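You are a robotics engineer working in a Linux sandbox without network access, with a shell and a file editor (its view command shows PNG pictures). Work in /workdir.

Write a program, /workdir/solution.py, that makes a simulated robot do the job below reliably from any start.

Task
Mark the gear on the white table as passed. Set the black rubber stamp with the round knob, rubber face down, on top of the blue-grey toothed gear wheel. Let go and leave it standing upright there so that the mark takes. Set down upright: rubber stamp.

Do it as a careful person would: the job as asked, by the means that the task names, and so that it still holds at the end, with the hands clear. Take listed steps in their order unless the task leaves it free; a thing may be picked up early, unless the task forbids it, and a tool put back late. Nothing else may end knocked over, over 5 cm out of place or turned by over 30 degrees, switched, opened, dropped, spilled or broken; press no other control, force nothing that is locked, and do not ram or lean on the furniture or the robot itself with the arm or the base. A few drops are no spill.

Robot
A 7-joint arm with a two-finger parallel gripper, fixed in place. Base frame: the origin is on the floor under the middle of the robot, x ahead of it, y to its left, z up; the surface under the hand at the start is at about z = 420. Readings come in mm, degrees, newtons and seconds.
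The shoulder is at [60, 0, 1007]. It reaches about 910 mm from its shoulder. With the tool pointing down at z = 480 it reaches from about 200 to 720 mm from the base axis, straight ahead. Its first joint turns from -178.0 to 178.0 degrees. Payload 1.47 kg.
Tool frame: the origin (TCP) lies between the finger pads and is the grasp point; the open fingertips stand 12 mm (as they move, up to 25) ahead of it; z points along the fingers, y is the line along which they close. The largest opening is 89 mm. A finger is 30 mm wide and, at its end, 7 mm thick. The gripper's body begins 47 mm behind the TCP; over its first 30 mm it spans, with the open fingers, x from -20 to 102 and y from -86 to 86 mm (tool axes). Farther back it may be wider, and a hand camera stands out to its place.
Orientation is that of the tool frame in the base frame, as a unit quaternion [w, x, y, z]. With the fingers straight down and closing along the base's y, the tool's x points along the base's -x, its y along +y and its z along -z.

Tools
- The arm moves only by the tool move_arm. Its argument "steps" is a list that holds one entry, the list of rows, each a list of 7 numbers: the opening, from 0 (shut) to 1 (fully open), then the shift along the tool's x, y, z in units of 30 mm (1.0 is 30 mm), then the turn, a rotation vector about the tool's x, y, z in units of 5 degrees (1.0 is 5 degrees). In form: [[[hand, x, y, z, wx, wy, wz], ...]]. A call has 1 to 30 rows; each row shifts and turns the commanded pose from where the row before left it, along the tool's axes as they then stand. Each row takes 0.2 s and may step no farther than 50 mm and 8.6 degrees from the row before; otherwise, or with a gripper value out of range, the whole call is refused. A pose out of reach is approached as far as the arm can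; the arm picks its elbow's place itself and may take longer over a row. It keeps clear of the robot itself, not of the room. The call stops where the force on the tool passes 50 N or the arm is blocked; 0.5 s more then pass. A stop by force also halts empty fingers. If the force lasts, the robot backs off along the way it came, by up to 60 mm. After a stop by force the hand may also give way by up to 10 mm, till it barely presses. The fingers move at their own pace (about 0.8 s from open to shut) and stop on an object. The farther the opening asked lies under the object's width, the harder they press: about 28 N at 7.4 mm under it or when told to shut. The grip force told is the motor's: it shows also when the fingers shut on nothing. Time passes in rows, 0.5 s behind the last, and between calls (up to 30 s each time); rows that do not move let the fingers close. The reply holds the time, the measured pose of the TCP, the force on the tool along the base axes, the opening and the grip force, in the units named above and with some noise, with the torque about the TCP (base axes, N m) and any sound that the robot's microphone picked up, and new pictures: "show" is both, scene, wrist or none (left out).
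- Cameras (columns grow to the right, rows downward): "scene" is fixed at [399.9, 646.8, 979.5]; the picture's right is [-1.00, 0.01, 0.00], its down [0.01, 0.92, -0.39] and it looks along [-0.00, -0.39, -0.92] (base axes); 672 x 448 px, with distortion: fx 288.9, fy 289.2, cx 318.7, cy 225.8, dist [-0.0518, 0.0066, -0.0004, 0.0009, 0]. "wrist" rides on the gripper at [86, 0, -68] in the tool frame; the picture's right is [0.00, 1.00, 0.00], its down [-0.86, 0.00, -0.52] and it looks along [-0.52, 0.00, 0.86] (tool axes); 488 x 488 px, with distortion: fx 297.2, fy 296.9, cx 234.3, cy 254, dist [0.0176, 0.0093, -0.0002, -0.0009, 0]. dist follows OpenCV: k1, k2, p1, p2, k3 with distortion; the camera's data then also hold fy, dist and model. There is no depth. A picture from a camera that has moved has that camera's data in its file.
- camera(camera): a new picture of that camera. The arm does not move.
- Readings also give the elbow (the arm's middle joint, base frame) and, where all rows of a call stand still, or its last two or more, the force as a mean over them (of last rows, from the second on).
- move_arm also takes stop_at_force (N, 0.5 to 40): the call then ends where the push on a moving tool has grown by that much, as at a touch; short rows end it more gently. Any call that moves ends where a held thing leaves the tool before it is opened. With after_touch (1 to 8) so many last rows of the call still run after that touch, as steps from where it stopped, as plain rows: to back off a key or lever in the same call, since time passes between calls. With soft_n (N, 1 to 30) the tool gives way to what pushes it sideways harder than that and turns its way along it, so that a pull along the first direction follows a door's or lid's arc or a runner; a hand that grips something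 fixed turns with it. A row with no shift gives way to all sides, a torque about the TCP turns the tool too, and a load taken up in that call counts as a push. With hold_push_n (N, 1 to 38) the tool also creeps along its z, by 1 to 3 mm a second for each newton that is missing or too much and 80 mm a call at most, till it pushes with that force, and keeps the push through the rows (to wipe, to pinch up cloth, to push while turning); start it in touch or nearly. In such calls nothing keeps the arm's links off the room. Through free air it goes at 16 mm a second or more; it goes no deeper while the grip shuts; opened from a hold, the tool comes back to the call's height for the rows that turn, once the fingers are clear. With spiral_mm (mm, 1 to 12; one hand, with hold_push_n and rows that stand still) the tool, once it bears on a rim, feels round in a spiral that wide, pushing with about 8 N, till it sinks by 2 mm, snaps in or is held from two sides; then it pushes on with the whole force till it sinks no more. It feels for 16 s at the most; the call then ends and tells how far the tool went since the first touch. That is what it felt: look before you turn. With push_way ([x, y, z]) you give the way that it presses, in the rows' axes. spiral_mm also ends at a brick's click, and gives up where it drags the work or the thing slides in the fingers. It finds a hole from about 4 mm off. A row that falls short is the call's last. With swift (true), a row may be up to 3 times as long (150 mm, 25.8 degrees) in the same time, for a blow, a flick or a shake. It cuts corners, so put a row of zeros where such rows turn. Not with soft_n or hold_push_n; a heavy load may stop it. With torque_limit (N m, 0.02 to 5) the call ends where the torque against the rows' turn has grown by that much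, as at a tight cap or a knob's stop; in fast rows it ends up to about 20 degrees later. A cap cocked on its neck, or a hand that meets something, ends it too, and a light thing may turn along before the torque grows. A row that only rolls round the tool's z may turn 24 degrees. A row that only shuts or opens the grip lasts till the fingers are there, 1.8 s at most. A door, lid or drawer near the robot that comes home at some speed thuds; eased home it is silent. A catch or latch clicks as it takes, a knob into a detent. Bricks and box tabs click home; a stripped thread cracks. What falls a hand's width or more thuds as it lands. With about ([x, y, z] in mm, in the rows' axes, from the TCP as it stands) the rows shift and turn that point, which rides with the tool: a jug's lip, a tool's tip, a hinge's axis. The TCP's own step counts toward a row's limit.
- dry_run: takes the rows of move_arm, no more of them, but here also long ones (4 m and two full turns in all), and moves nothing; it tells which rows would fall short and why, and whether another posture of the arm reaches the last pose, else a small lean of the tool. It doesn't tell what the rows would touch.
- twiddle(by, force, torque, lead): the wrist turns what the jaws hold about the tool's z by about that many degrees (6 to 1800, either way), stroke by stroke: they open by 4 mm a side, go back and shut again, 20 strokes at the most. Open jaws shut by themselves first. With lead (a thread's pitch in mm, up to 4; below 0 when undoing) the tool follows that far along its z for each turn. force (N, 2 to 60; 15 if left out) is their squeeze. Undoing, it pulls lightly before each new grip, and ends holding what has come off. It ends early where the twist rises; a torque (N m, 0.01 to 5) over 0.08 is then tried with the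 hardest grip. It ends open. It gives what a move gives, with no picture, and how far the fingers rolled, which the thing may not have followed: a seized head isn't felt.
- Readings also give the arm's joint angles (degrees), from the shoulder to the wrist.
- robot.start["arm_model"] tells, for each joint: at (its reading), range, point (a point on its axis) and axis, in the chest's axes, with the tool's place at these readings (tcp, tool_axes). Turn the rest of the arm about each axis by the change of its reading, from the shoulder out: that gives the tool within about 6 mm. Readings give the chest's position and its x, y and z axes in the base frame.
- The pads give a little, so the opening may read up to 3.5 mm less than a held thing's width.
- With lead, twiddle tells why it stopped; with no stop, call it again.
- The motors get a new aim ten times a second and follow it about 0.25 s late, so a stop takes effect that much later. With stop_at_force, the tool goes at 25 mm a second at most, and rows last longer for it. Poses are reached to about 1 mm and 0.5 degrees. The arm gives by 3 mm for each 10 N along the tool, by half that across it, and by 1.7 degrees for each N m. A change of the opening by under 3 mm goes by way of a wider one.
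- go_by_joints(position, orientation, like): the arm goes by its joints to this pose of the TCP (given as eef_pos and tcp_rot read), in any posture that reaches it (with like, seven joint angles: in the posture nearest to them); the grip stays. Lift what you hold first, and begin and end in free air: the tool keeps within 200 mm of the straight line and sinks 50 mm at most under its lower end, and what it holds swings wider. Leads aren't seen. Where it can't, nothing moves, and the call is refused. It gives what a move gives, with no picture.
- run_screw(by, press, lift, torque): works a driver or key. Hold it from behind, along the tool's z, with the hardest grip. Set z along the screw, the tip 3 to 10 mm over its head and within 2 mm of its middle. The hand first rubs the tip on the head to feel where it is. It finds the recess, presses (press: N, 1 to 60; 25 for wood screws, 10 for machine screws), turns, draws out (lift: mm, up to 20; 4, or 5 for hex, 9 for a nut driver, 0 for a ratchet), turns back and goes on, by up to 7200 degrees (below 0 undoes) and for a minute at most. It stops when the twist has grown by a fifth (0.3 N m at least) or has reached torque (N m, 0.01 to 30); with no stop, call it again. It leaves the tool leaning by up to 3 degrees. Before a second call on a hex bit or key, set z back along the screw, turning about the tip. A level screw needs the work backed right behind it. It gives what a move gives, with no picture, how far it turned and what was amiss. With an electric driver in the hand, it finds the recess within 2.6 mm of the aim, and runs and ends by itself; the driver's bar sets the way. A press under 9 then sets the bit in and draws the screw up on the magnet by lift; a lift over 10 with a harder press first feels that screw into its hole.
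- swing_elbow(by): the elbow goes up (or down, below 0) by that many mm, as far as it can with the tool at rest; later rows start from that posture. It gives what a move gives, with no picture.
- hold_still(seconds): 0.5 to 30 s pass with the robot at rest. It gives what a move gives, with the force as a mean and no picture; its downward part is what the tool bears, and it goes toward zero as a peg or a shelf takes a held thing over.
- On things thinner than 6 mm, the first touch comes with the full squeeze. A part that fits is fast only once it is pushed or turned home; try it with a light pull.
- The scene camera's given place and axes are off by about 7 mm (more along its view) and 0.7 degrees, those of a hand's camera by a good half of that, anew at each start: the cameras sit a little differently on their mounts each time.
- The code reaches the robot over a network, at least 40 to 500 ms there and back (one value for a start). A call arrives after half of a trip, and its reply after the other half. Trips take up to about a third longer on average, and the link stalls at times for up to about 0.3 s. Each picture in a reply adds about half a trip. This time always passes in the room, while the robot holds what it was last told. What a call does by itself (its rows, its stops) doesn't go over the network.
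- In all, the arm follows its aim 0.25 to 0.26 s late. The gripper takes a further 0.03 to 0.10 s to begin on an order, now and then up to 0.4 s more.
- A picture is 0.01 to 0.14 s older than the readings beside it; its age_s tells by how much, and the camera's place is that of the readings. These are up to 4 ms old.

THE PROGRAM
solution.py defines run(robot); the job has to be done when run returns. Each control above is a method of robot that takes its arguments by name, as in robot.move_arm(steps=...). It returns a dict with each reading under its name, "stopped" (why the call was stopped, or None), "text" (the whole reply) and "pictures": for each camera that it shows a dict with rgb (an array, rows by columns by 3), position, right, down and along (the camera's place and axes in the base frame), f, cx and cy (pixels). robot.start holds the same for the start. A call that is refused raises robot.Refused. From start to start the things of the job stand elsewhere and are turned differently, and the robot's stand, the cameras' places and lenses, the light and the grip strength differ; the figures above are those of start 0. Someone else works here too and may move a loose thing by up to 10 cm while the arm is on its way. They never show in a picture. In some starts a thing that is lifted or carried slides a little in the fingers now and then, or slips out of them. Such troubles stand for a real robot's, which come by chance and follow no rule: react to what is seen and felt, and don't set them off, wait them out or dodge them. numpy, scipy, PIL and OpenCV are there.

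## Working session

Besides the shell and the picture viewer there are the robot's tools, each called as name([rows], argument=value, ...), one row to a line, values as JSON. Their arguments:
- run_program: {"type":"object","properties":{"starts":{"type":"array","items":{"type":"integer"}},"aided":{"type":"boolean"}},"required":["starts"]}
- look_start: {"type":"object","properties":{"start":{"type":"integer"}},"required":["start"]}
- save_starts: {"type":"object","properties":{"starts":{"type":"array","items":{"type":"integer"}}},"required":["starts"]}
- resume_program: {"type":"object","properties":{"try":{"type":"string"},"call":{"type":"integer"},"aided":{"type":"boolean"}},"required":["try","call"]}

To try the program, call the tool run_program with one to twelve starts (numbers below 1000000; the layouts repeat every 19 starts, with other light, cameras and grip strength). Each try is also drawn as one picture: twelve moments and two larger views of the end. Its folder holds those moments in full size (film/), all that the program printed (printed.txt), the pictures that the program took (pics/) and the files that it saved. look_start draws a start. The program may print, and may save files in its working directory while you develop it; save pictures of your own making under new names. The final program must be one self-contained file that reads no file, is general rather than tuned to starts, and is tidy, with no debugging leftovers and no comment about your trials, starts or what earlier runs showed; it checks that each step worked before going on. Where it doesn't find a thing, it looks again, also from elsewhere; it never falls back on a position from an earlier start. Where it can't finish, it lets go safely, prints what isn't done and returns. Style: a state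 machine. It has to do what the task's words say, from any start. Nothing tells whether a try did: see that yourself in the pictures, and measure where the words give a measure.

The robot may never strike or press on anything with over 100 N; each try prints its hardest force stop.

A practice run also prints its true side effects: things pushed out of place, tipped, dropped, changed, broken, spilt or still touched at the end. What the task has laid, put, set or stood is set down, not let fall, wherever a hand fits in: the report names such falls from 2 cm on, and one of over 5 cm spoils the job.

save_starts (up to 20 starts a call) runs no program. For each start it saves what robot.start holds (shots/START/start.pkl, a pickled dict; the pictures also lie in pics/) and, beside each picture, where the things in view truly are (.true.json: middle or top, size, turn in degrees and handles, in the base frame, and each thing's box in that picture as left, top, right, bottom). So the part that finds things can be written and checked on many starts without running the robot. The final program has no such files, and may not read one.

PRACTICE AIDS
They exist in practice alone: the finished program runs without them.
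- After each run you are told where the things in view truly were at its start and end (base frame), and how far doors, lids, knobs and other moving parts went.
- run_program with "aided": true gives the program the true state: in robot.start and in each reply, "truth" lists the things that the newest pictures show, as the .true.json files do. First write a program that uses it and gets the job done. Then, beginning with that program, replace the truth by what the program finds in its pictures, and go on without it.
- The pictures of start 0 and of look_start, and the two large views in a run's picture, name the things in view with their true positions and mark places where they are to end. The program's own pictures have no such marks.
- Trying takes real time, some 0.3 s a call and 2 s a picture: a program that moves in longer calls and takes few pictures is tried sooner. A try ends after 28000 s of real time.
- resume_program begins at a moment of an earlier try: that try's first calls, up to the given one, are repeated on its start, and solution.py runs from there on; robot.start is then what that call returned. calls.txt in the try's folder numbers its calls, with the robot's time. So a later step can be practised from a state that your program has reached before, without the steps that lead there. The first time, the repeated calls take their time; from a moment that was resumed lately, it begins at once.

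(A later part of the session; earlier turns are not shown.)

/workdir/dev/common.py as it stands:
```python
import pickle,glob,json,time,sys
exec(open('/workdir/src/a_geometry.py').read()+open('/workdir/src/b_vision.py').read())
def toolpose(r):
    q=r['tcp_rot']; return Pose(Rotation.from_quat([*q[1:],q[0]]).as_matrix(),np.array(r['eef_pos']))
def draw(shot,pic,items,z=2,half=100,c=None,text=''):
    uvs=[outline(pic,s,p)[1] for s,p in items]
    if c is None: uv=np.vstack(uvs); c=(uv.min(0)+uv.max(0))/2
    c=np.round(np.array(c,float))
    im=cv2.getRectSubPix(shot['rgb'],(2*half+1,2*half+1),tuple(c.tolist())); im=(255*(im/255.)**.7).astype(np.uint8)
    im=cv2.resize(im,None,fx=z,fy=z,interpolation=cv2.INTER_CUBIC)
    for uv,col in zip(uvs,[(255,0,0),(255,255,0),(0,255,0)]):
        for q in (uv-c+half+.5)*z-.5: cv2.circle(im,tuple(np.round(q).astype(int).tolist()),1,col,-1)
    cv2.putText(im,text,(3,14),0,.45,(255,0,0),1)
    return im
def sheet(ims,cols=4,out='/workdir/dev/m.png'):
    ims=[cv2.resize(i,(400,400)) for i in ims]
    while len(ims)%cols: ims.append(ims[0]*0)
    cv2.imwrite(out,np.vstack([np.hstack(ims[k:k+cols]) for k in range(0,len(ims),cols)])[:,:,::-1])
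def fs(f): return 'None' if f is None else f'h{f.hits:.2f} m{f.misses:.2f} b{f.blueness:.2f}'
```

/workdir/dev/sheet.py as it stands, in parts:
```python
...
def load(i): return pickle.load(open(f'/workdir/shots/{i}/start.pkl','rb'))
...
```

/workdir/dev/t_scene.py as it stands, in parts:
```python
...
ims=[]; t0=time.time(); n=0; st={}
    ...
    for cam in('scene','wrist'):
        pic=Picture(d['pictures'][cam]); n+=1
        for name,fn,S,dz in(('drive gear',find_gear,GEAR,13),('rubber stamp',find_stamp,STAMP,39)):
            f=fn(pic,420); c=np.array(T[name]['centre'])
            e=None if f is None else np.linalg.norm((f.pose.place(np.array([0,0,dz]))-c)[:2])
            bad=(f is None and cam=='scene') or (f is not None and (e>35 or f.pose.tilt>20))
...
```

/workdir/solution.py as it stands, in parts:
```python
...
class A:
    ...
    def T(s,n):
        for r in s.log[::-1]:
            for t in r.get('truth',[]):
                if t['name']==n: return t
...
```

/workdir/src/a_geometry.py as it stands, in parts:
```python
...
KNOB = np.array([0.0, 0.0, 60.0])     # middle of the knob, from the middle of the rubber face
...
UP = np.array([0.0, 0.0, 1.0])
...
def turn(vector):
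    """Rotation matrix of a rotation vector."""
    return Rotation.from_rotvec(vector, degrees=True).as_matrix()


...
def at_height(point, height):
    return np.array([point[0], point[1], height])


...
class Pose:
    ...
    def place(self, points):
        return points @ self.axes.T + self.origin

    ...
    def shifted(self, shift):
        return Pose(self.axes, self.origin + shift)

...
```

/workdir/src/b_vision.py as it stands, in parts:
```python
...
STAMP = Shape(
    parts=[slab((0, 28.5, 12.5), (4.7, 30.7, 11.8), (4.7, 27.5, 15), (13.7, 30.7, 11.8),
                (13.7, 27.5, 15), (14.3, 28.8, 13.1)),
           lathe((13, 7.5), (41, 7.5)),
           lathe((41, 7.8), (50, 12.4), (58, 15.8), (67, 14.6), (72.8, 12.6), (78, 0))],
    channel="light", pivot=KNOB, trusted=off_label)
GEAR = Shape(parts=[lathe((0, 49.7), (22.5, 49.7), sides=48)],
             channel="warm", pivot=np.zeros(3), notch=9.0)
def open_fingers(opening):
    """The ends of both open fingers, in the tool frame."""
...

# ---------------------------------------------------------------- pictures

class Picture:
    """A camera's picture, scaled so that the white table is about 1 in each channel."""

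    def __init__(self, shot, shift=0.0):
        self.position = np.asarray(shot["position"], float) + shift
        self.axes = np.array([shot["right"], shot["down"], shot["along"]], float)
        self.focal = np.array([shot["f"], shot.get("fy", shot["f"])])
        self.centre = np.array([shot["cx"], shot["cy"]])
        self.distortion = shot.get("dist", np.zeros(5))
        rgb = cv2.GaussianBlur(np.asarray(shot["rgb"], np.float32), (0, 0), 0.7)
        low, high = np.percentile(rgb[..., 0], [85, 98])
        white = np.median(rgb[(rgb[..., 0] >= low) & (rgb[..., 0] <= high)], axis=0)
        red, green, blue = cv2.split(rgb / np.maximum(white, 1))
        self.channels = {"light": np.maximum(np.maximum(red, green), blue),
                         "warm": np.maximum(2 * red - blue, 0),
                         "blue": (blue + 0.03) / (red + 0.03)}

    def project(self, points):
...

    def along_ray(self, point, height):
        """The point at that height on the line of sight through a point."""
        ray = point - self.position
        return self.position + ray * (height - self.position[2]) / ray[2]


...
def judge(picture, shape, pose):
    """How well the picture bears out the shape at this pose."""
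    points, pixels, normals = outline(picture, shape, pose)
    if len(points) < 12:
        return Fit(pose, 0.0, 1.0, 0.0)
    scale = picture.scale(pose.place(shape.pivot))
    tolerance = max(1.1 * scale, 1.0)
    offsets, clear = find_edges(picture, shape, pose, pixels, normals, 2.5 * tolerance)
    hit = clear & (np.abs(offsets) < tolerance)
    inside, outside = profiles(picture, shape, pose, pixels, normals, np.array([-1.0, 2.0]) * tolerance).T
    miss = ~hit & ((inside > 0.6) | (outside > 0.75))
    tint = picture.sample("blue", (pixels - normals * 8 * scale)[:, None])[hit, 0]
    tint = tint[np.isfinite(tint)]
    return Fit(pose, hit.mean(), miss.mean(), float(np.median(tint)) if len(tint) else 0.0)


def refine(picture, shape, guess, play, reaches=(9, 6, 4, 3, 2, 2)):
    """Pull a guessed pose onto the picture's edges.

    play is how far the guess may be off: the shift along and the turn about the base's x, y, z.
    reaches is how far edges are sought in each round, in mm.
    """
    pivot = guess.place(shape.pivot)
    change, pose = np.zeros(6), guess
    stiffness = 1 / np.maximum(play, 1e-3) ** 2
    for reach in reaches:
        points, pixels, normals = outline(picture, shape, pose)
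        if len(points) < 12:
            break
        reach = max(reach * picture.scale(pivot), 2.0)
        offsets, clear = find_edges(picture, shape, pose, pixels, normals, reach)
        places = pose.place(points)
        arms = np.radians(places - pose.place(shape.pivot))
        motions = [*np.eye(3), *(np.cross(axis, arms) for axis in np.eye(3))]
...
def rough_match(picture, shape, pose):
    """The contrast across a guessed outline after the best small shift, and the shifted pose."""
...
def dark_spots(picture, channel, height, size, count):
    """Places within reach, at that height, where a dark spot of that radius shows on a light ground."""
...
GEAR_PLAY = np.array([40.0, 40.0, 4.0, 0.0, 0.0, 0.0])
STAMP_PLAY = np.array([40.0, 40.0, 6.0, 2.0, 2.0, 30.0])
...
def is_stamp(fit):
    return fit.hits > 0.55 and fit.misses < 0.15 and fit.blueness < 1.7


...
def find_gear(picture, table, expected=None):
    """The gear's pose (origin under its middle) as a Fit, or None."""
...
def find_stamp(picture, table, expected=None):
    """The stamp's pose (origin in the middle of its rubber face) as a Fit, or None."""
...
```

View /workdir/dev/m.png

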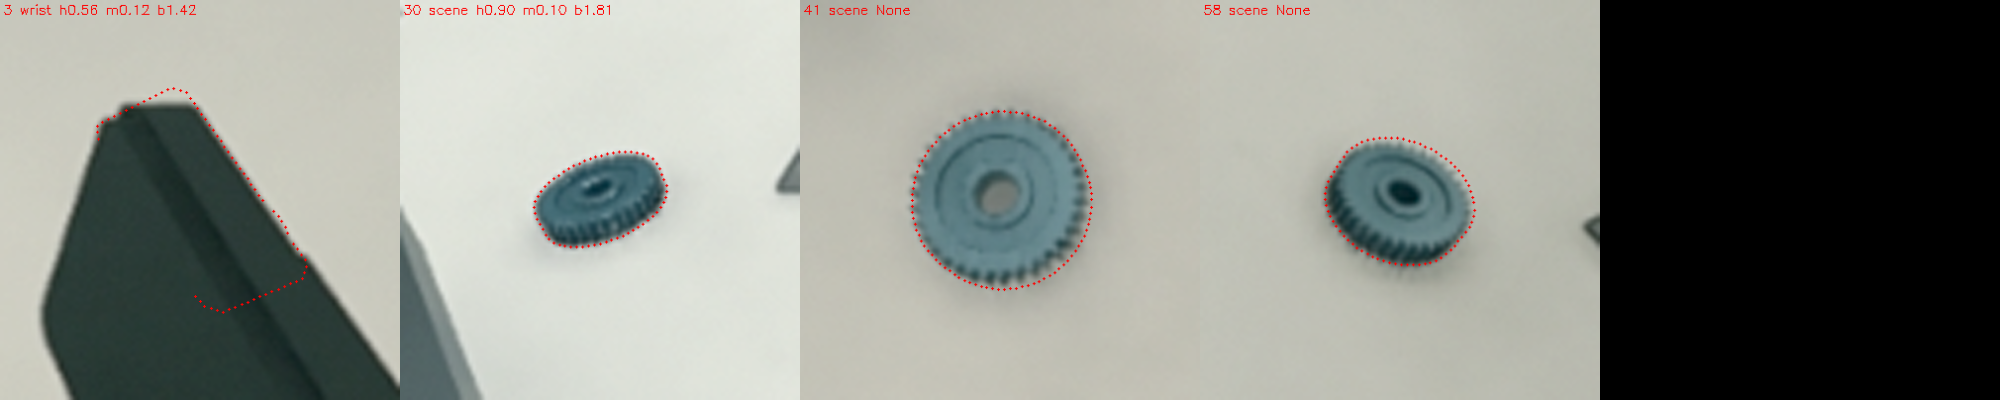

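```bash
cd /workdir; python3 - <<'E'
s=open('src/b_vision.py').read()
s=s.replace('''

# ---------------------------------------------------------------- pictures
''','''

def hand_parts(opening):
    """Convex parts that enclose the fingers and their links, in the tool frame."""
    half, tip = opening / 2, np.interp(opening, [0, 31, 60, 89], [26, 24, 20, 12.5])
    finger = [(x, half + y, tip - z) for x in (-15, 17) for y, z in ((-1.5, 0), (9, 0), (-1.5, 40), (14, 40))]
    link = [(x, y, z) for x in (-15, 19)
            for y, z in ((half + 3, tip - 36), (half + 24, tip - 36), (14, -60), (70, -60))]
    return [np.array(part) * [1, side, 1] for part in (finger, link) for side in (-1, 1)]


# ---------------------------------------------------------------- pictures
''')
s=s.replace('''    """A camera's picture, scaled so that the white table is about 1 in each channel."""

    def __init__(self, shot, shift=0.0):
''','''    """A camera's picture, scaled so that the white table is about 1 in each channel.

    doubt is how far the camera may be from its given place; shift corrects that place.
    """

    def __init__(self, shot, doubt, shift=0.0):
        self.doubt = doubt
''')
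s=s.replace('''    def along_ray(''','''    def hide(self, parts):
        """Blank what these convex parts cover."""
        covered = np.zeros(self.channels["light"].shape, np.uint8)
        for part in parts:
            cv2.fillConvexPoly(covered, cv2.convexHull(np.round(self.project(part)).astype(np.int32)), 1)
        for channel in self.channels.values():
            channel[covered > 0] = np.nan

    def along_ray(''')
s=s.replace("    tolerance = max(1.1 * scale, 1.0)\n","    tolerance = max(1.1 * scale, 1.0) + (0.6 if shape.notch else 0.0)\n")
s=s.replace("    stiffness = 1 / np.maximum(play, 1e-3) ** 2\n","    stiffness = 1 / (np.square(play) + np.square([picture.doubt] * 3 + [1e-3] * 3))\n")
s=s.replace("fit.hits > 0.55 and fit.misses < 0.15 and fit.blueness < 1.7","fit.hits > 0.6 and fit.misses < 0.15 and fit.blueness < 1.9")
s+='''def camera_error(shot, tool, opening):
    """How far the wrist camera sits from its given place (tool axes), told by the open fingers."""
    fit = refine(Picture(shot, 0.0), open_fingers(opening), tool, np.array([6.0, 6.0, 6.0, 0.0, 0.0, 0.0]))
    return tool.axes.T @ (tool.origin - fit.pose.origin) if fit.score > 0.8 else None


'''
open('src/b_vision.py','w').write(s)
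s=open('dev/t_scene.py').read()
s=s.replace("pic=Picture(d['pictures'][cam]); n+=1","""n+=1
        if cam=='scene': pic=Picture(d['pictures'][cam],12)
        else:
            tl=toolpose(d); ce=camera_error(d['pictures'][cam],tl,d['grip_width'])
            if ce is None: print(i,'no calib')
            pic=Picture(d['pictures'][cam],0 if ce is not None else 4,tl.axes@ce if ce is not None else 0); pic.hide([tl.place(p) for p in hand_parts(d['grip_width'])])""")
s=s.replace("e=None if f is None else np.linalg.norm((f.pose.place(np.array([0,0,dz]))-c)[:2])","e=None if f is None else np.linalg.norm((pic.along_ray(f.pose.place(np.array([0,0,dz])),420+dz)-c)[:2])")
s='import numpy; numpy.set_printoptions(suppress=True)\n'+s
open('dev/t_scene.py','w').write(s)
E
python3 dev/t_scene.py
cat > dev/t_close.py <<'E'
exec(open('/workdir/dev/common.py').read())
np.set_printoptions(suppress=True,linewidth=200)
cams=pickle.load(open('dev/cams.pkl','rb')); st={}; ims=[]; masks=[]
for f in sorted(glob.glob('runs/00[34]_*/log.pkl')):
    ce=None; ces=[]
    for r in pickle.load(open(f,'rb')):
        if 'wrist' not in r['pictures'] or r['tag']=='start': continue
        shot=r['pictures']['wrist']; tl=toolpose(r); T={t['name']:t for t in r['truth']}
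        if r['grip_width']>85:
            c=camera_error(shot,tl,r['grip_width']); ces.append(c)
            if ce is None: ce=c
        if ce is None: continue
        pic=Picture(shot,0,tl.axes@ce); pic.hide([tl.place(p) for p in hand_parts(r['grip_width'])])
        tag=r['tag']; s=T.get('rubber stamp'); g=T.get('drive gear')
        if f.endswith('004_start4/log.pkl') and tag in('at','over','lift','check'):
            im=shot['rgb'].copy(); im[np.isnan(pic.channels['light']),0]=160; masks.append(im)
        if s and tag in('stamp','at','lift','carry','over','open','check','up') and (r['grip_width']>20):
            tp=Pose(turn(s['yaw']*UP),np.array(s['centre'])-[0,0,39])
            if tag in('stamp','at','up'): fit=find_stamp(pic,420)
            else: fit=refine(pic,STAMP,tp.shifted([2,-2,3]),[5,5,6,5,5,10])
            if fit is None: print(f,tag,'no stamp',fs(refine(pic,STAMP,tp,STAMP_PLAY))); ims.append(draw(shot,pic,[(STAMP,tp)],text=f[5:-8]+tag))
            else:
                st.setdefault(('s',tag),[]).append([*(tl.axes.T@(fit.pose.place(KNOB)-tp.place(KNOB))),np.linalg.norm((fit.pose.origin-tp.origin)[:2]),fit.pose.tilt,fit.hits,fit.misses,fit.blueness])
                if fit.score<.35: ims.append(draw(shot,pic,[(STAMP,fit.pose)],text=f[5:-8]+tag+fs(fit)))
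        if g and tag in('gear','carry','over','lower','open','check') and np.linalg.norm(np.array(g['centre'][:2])-r['eef_pos'][:2])<100:
            tp=Pose(np.eye(3),np.array(g['centre'])-[0,0,13]); fit=find_gear(pic,420)
            if fit is None: print(f,tag,'no gear',fs(refine(pic,GEAR,tp,GEAR_PLAY))); ims.append(draw(shot,pic,[(GEAR,tp)],half=120,text=f[5:-8]+tag))
            else: st.setdefault(('g',tag),[]).append([*(tl.axes.T@(fit.pose.origin-tp.origin)),fit.hits,fit.misses,fit.blueness])
    good=[c for c in ces if c is not None]
    print(f,ce.round(1),cams[f][:3].round(1),np.std(good,0).round(2),len(good),len(ces))
for k,v in st.items(): print(k,len(v)); print(np.percentile(v,[0,50,100],axis=0).round(2))
sheet(masks+ims[:12])
E
python3 dev/t_close.py
```

```text
0 no calib
1 wrist drive gear h0.44 m0.02 b2.73 257 0 | true h0.00 m0.00 b0.00
23 no calib
24 wrist rubber stamp h0.63 m0.02 b1.54 29 107 | true h0.52 m0.00 b1.28
30 scene drive gear h1.00 m0.00 b1.84 38 0 | true h1.00 m0.00 b1.84
38 no calib
40 no calib
0.45128047466278076
('scene', 'drive gear') 58
[[ 1.25  4.18 11.86 22.16 33.41]
 [ 0.75  1.    1.    1.    1.  ]
 [ 0.    0.    0.    0.    0.  ]
 [ 1.3   1.46  1.71  1.95  2.34]]
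('scene', 'rubber stamp') 59
[[ 1.55  4.54 12.36 21.23 31.9 ]
 [ 0.84  0.98  1.    1.    1.  ]
 [ 0.    0.    0.    0.    0.02]
 [ 1.16  1.22  1.34  1.44  1.5 ]]
('wrist', 'rubber stamp') 44
[[0.13 0.73 2.25 4.33 6.26]
 [0.62 0.84 1.   1.   1.  ]
 [0.   0.   0.   0.01 0.04]
 [1.2  1.26 1.36 1.47 1.6 ]]
('wrist', 'drive gear') 30
[[0.05 0.66 1.83 4.39 6.21]
 [0.43 0.54 1.   1.   1.  ]
 [0.   0.   0.   0.   0.03]
 [1.47 1.52 1.75 1.99 2.05]]
runs/003_start0/log.pkl [ 3.6  0.4 -3.6] [ 2.7  1.3 -3.1] [0.34 0.35 0.3 ] 9 9
runs/003_start1/log.pkl [-0.1  1.4 -3.1] [-0.   0.6 -2.9] [0.26 0.33 0.17] 9 9
runs/003_start16/log.pkl [-3.1 -2.6  1. ] [-3.  -2.5  0.7] [0.39 0.27 0.32] 8 9
runs/003_start5/log.pkl [-0.2  4.9 -3.5] [-0.4  2.7 -2.7] [0.76 0.47 0.14] 9 9
runs/004_start0/log.pkl [ 3.9  1.5 -3.6] [ 3.5  0.8 -2.8] [0.44 0.17 0.28] 9 9
runs/004_start10/log.pkl [-0.3  0.3  4.1] [-0.5  0.4  3.8] [0.09 0.09 0.23] 5 5
runs/004_start11/log.pkl [-1.1  5.   1. ] [-0.7  4.8  1. ] [0.2  0.23 0.05] 5 5
runs/004_start12/log.pkl [0.1 3.  4.1] [-0.1  2.8  3.3] [0.11 0.19 0.21] 5 5
runs/004_start16/log.pkl carry no gear h0.78 m0.00 b1.49
runs/004_start16/log.pkl check no gear h1.00 m0.00 b1.53
runs/004_start16/log.pkl [-2.5 -2.3  1. ] [-2.3 -2.3  0.6] [0.18 0.11 0.31] 5 5
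runs/004_start2/log.pkl [2.4 5.5 0.7] [2.4 4.9 0.7] [0.09 0.23 0.15] 5 5
runs/004_start3/log.pkl [ 0.4 -6.7  2. ] [ 0.5 -5.9  1.9] [0.1  0.15 0.09] 5 5
runs/004_start4/log.pkl [-0.2 -0.6  0.5] [-0.5 -0.7  0.7] [0.13 0.14 0.16] 5 5
runs/004_start6/log.pkl [1.4 0.1 1.6] [1.2 0.2 1.5] [0.07 0.2  0.12] 5 5
runs/004_start7/log.pkl [ 4.6  4.6 -0.5] [ 4.2  4.5 -0.8] [0.13 0.08 0.14] 5 5
runs/004_start8/log.pkl [-2.6  2.5  6.4] [-2.6  2.1  6.3] [0.24 0.16 0.26] 9 9
runs/004_start9/log.pkl [0.1 1.4 4.3] [-0.1  1.3  4.5] [0.06 0.06 0.16] 5 5
('g', 'gear') 12
[[-0.3  -1.38 -3.93  0.9   0.    1.66]
 [ 0.08  0.32 -2.32  1.    0.    1.77]
 [ 2.36  1.95 -1.36  1.    0.    2.18]]
('s', 'stamp') 36
[[-2.19 -1.66 -1.01  0.33  0.1   0.84  0.    1.27]
 [-0.23 -0.16  0.32  1.01  0.27  1.    0.    1.36]
 [ 2.07  1.31  1.5   3.03  0.85  1.    0.01  1.5 ]]
('s', 'at') 18
[[-0.89 -1.03 -0.98  0.09  0.08  0.69  0.    1.43]
 [ 0.44  0.1  -0.18  0.65  0.36  1.    0.    1.52]
 [ 1.16  1.51  0.84  2.05  1.02  1.    0.01  1.58]]
('s', 'lift') 18
[[-2.43 -1.21 -8.16  0.12  0.17  0.28  0.    1.37]
 [ 0.26  0.11 -0.28  0.96  0.87  0.47  0.01  1.55]
 [ 3.81  1.75  1.03  6.66  5.07  0.79  0.05  1.68]]
('g', 'over') 15
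[[-1.19 -0.69 -3.59  0.58  0.    1.49]
 [ 0.69 -0.27 -2.73  0.7   0.01  1.69]
 [ 3.68  0.8  -1.95  0.85  0.02  1.86]]
('s', 'open') 16
[[-2.76 -0.57 -3.88  0.08  0.    0.    0.    0.  ]
 [ 0.58  0.01 -0.42  1.41  0.78  0.82  0.01  1.55]
 [ 2.99  1.37  0.05 12.23 12.74  1.    0.09  1.63]]
('g', 'open') 15
[[-1.17 -0.5  -3.6   0.8   0.    1.6 ]
 [ 0.78 -0.2  -2.6   0.86  0.    1.73]
 [ 2.86  1.14 -2.4   1.    0.    1.93]]
('s', 'carry') 14
[[-1.6  -0.63 -0.86  0.08  0.11  0.13  0.    1.42]
 [ 0.25  0.04 -0.22  0.84  0.54  0.44  0.01  1.57]
 [ 1.92  1.05  1.07  1.96  2.15  0.57  0.06  1.69]]
('g', 'carry') 13
[[-1.35 -1.33 -4.04  0.8   0.    1.45]
 [ 0.5  -0.38 -2.96  0.86  0.    1.59]
 [ 3.1   2.18 -2.58  0.95  0.    1.74]]
('s', 'over') 14
[[-1.26 -0.67 -3.39  0.24  0.05  0.25  0.    1.44]
 [ 0.33  0.12 -0.16  1.    0.67  0.47  0.02  1.55]
 [ 6.43  1.5   0.62 11.83  6.86  0.52  0.11  1.68]]
('g', 'lower') 2
[[-1.18 -0.03 -2.84  0.67  0.01  1.73]
 [-0.49  0.58 -2.66  0.68  0.01  1.75]
 [ 0.21  1.19 -2.48  0.68  0.01  1.78]]
('s', 'up') 2
[[ 0.8  -0.67 -0.09  0.86  0.17  1.    0.    1.26]
 [ 1.52 -0.34  0.27  1.89  0.38  1.    0.    1.3 ]
 [ 2.24 -0.02  0.64  2.93  0.59  1.    0.    1.34]]
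('s', 'check') 12
[[-1.29 -0.76 -5.65  0.21  0.25  0.71  0.01  1.25]
 [ 0.42  0.09 -0.87  0.82  0.68  0.87  0.03  1.33]
 [ 6.27  4.56  2.38  3.97  6.38  0.94  0.08  1.42]]
('g', 'check') 11
[[-0.82 -0.88 -4.08  0.94  0.    1.44]
 [ 0.58 -0.33 -3.15  1.    0.    1.58]
 [ 3.37  0.32 -2.92  1.    0.02  1.64]]
```

View /workdir/dev/m.png

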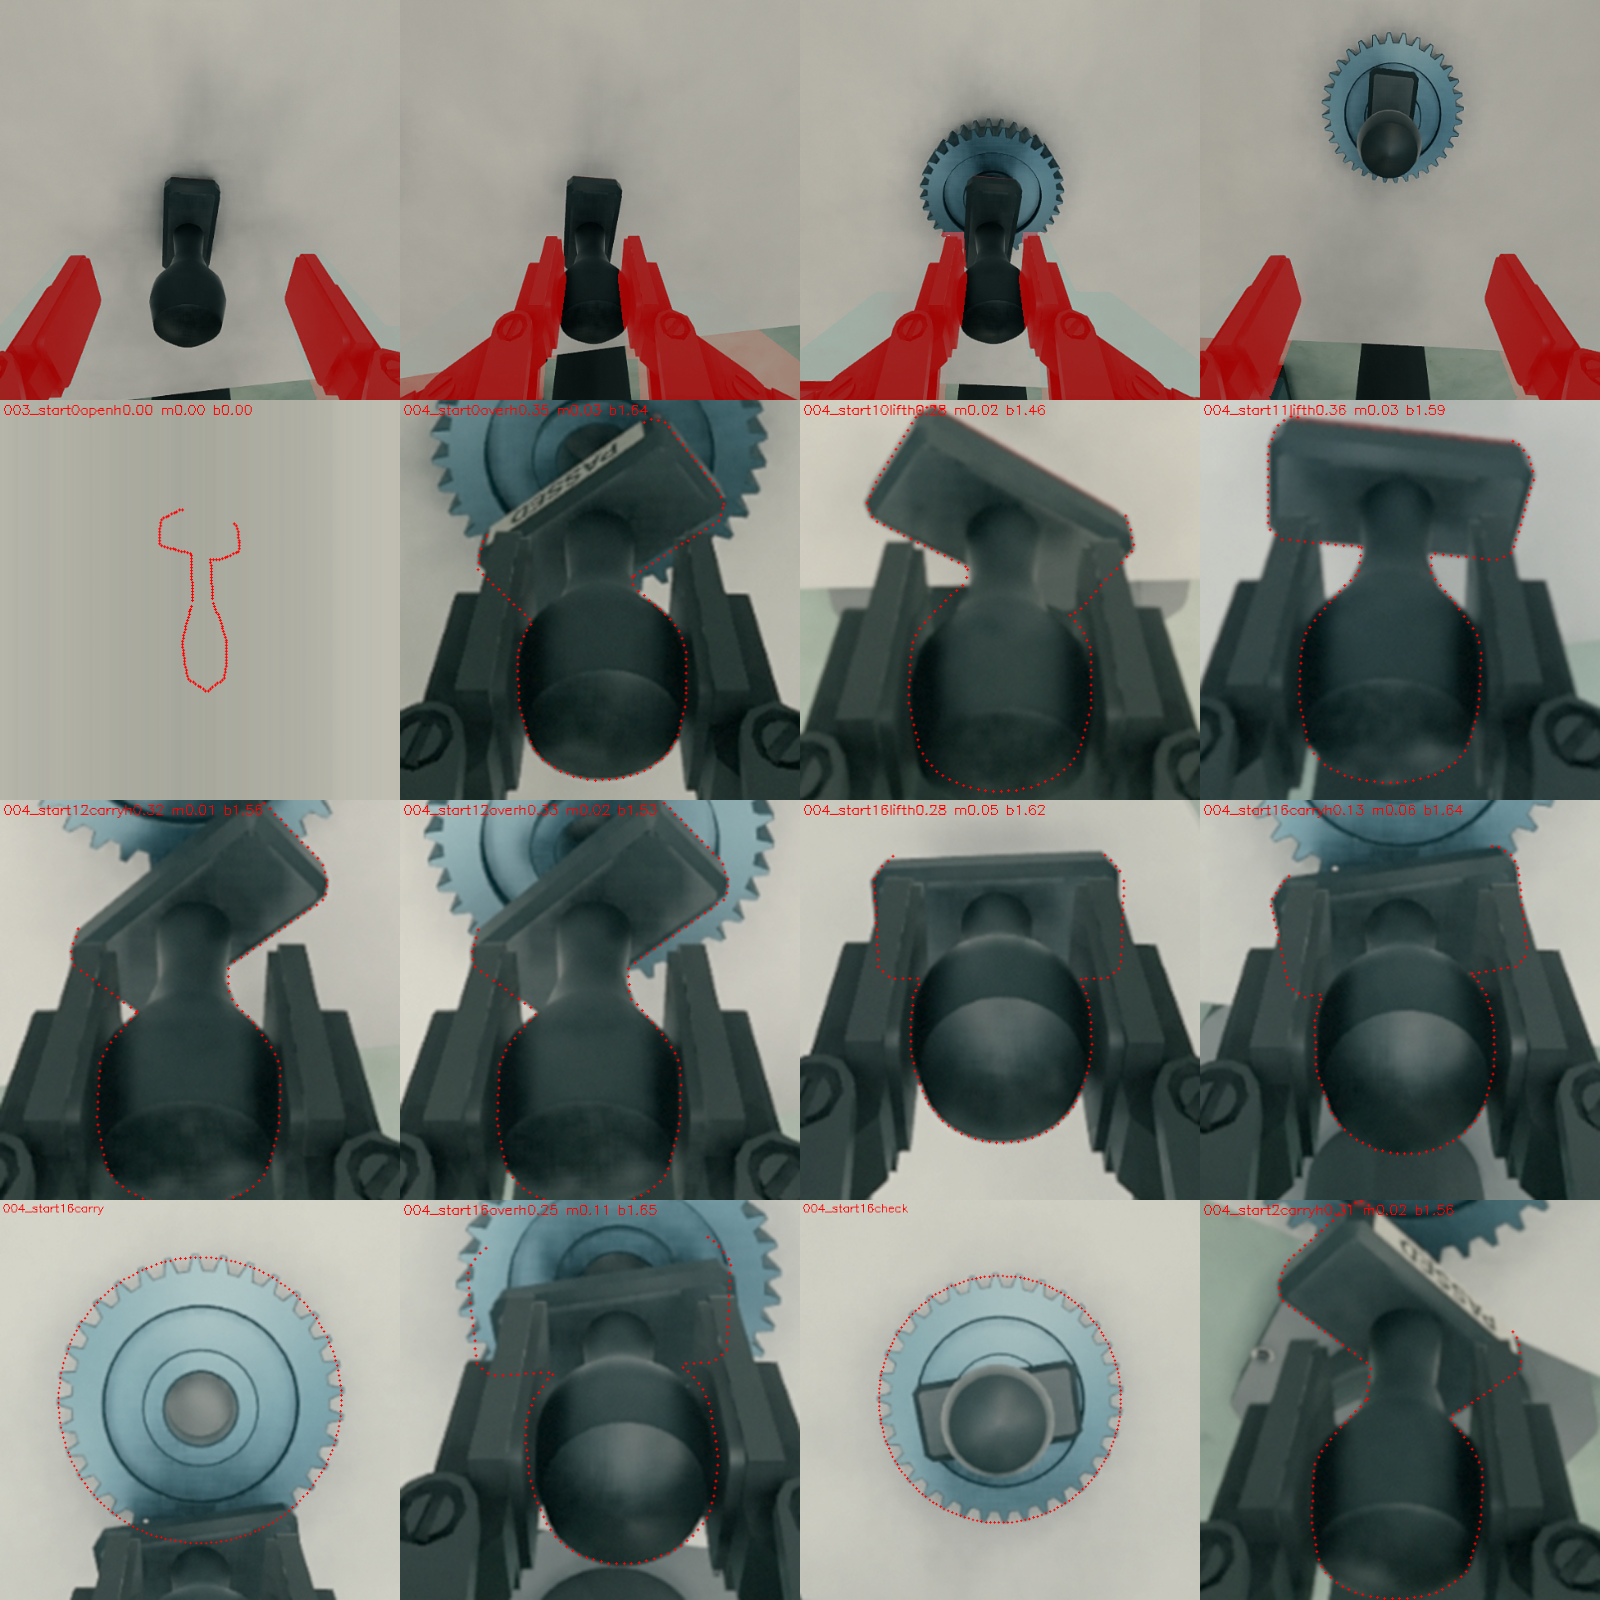

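```bash
cd /workdir; ls . src dev; cat > dev/d1.py <<'E'
exec(open('/workdir/dev/common.py').read())
np.set_printoptions(suppress=True,linewidth=200)
ims=[]
for r in pickle.load(open('runs/004_start16/log.pkl','rb')):
    if r['tag'] in('carry','check'):
        shot=r['pictures']['wrist']; pic=Picture(shot,0); tl=toolpose(r); pic.hide([tl.place(p) for p in hand_parts(r['grip_width'])])
        print(r['tag'],dark_spots(pic,'warm',435,45,6))
        ims.append(shot['rgb'])
        for c,k in(('warm',200),('light',200),('blue',100)): ims.append(np.dstack([np.clip(np.nan_to_num(pic.channels[c])*k,0,255).astype(np.uint8)]*3))
        for s in dark_spots(pic,'warm',435,45,6):
            g=rough_match(pic,GEAR,Pose(np.eye(3),at_height(s,420)))[1]; f=refine(pic,GEAR,g,GEAR_PLAY); print(g.origin,f.pose.origin.round(1),fs(f))
sheet(ims)
E
python3 dev/d1.py
```

```text
.:
dev
pics
runs
shots
solution.py
src
start0

dev:
c1.py
c2.py
calib.py
cams.pkl
common.py
crops.py
m.png
mont.py
sheet.py
sheet0.png
sheet1.png
sheet2.png
t_close.py
t_scene.py
vis0.py

src:
a_geometry.py
b_vision.py
carry [[281.25 348.75 435.  ]
 [180.   236.25 435.  ]
 [168.75 495.   435.  ]
 [405.   450.   435.  ]
 [438.75 270.   435.  ]
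 [371.25 483.75 435.  ]]
[276.25 358.75 420.  ] [276.6 357.1 414.7] h0.23 m0.11 b1.37
[170.   246.25 420.  ] [153.4 216.4 420.4] h0.09 m0.00 b1.39
[168.75 505.   420.  ] [168.8 505.  420. ] h0.00 m0.21 b0.00
[410. 440. 420.] [410. 440. 420.] h0.00 m0.25 b0.00
[428.75 280.   420.  ] [428.8 280.  420. ] h0.00 m0.35 b0.00
[376.25 488.75 420.  ] [376.2 488.8 420. ] h0.00 m0.14 b0.00
check [[281.25 360.   435.  ]
 [213.75 247.5  435.  ]
 [393.75 472.5  435.  ]
 [427.5  450.   435.  ]
 [360.   506.25 435.  ]
 [326.25 528.75 435.  ]]
[286.25 370.   420.  ] [287.7 366.7 424.7] h1.00 m0.00 b1.53
[203.75 237.5  420.  ] [194.  237.4 420. ] h0.25 m0.01 b1.55
[403.75 472.5  420.  ] [403.8 472.5 420. ] h0.00 m0.19 b0.00
[437.5 460.  420. ] [437.5 460.  420. ] h0.00 m0.11 b0.00
[370.   501.25 420.  ] [370.  501.2 420. ] h0.00 m0.18 b0.00
[316.25 518.75 420.  ] [316.2 518.8 420. ] h0.00 m0.30 b0.00
```

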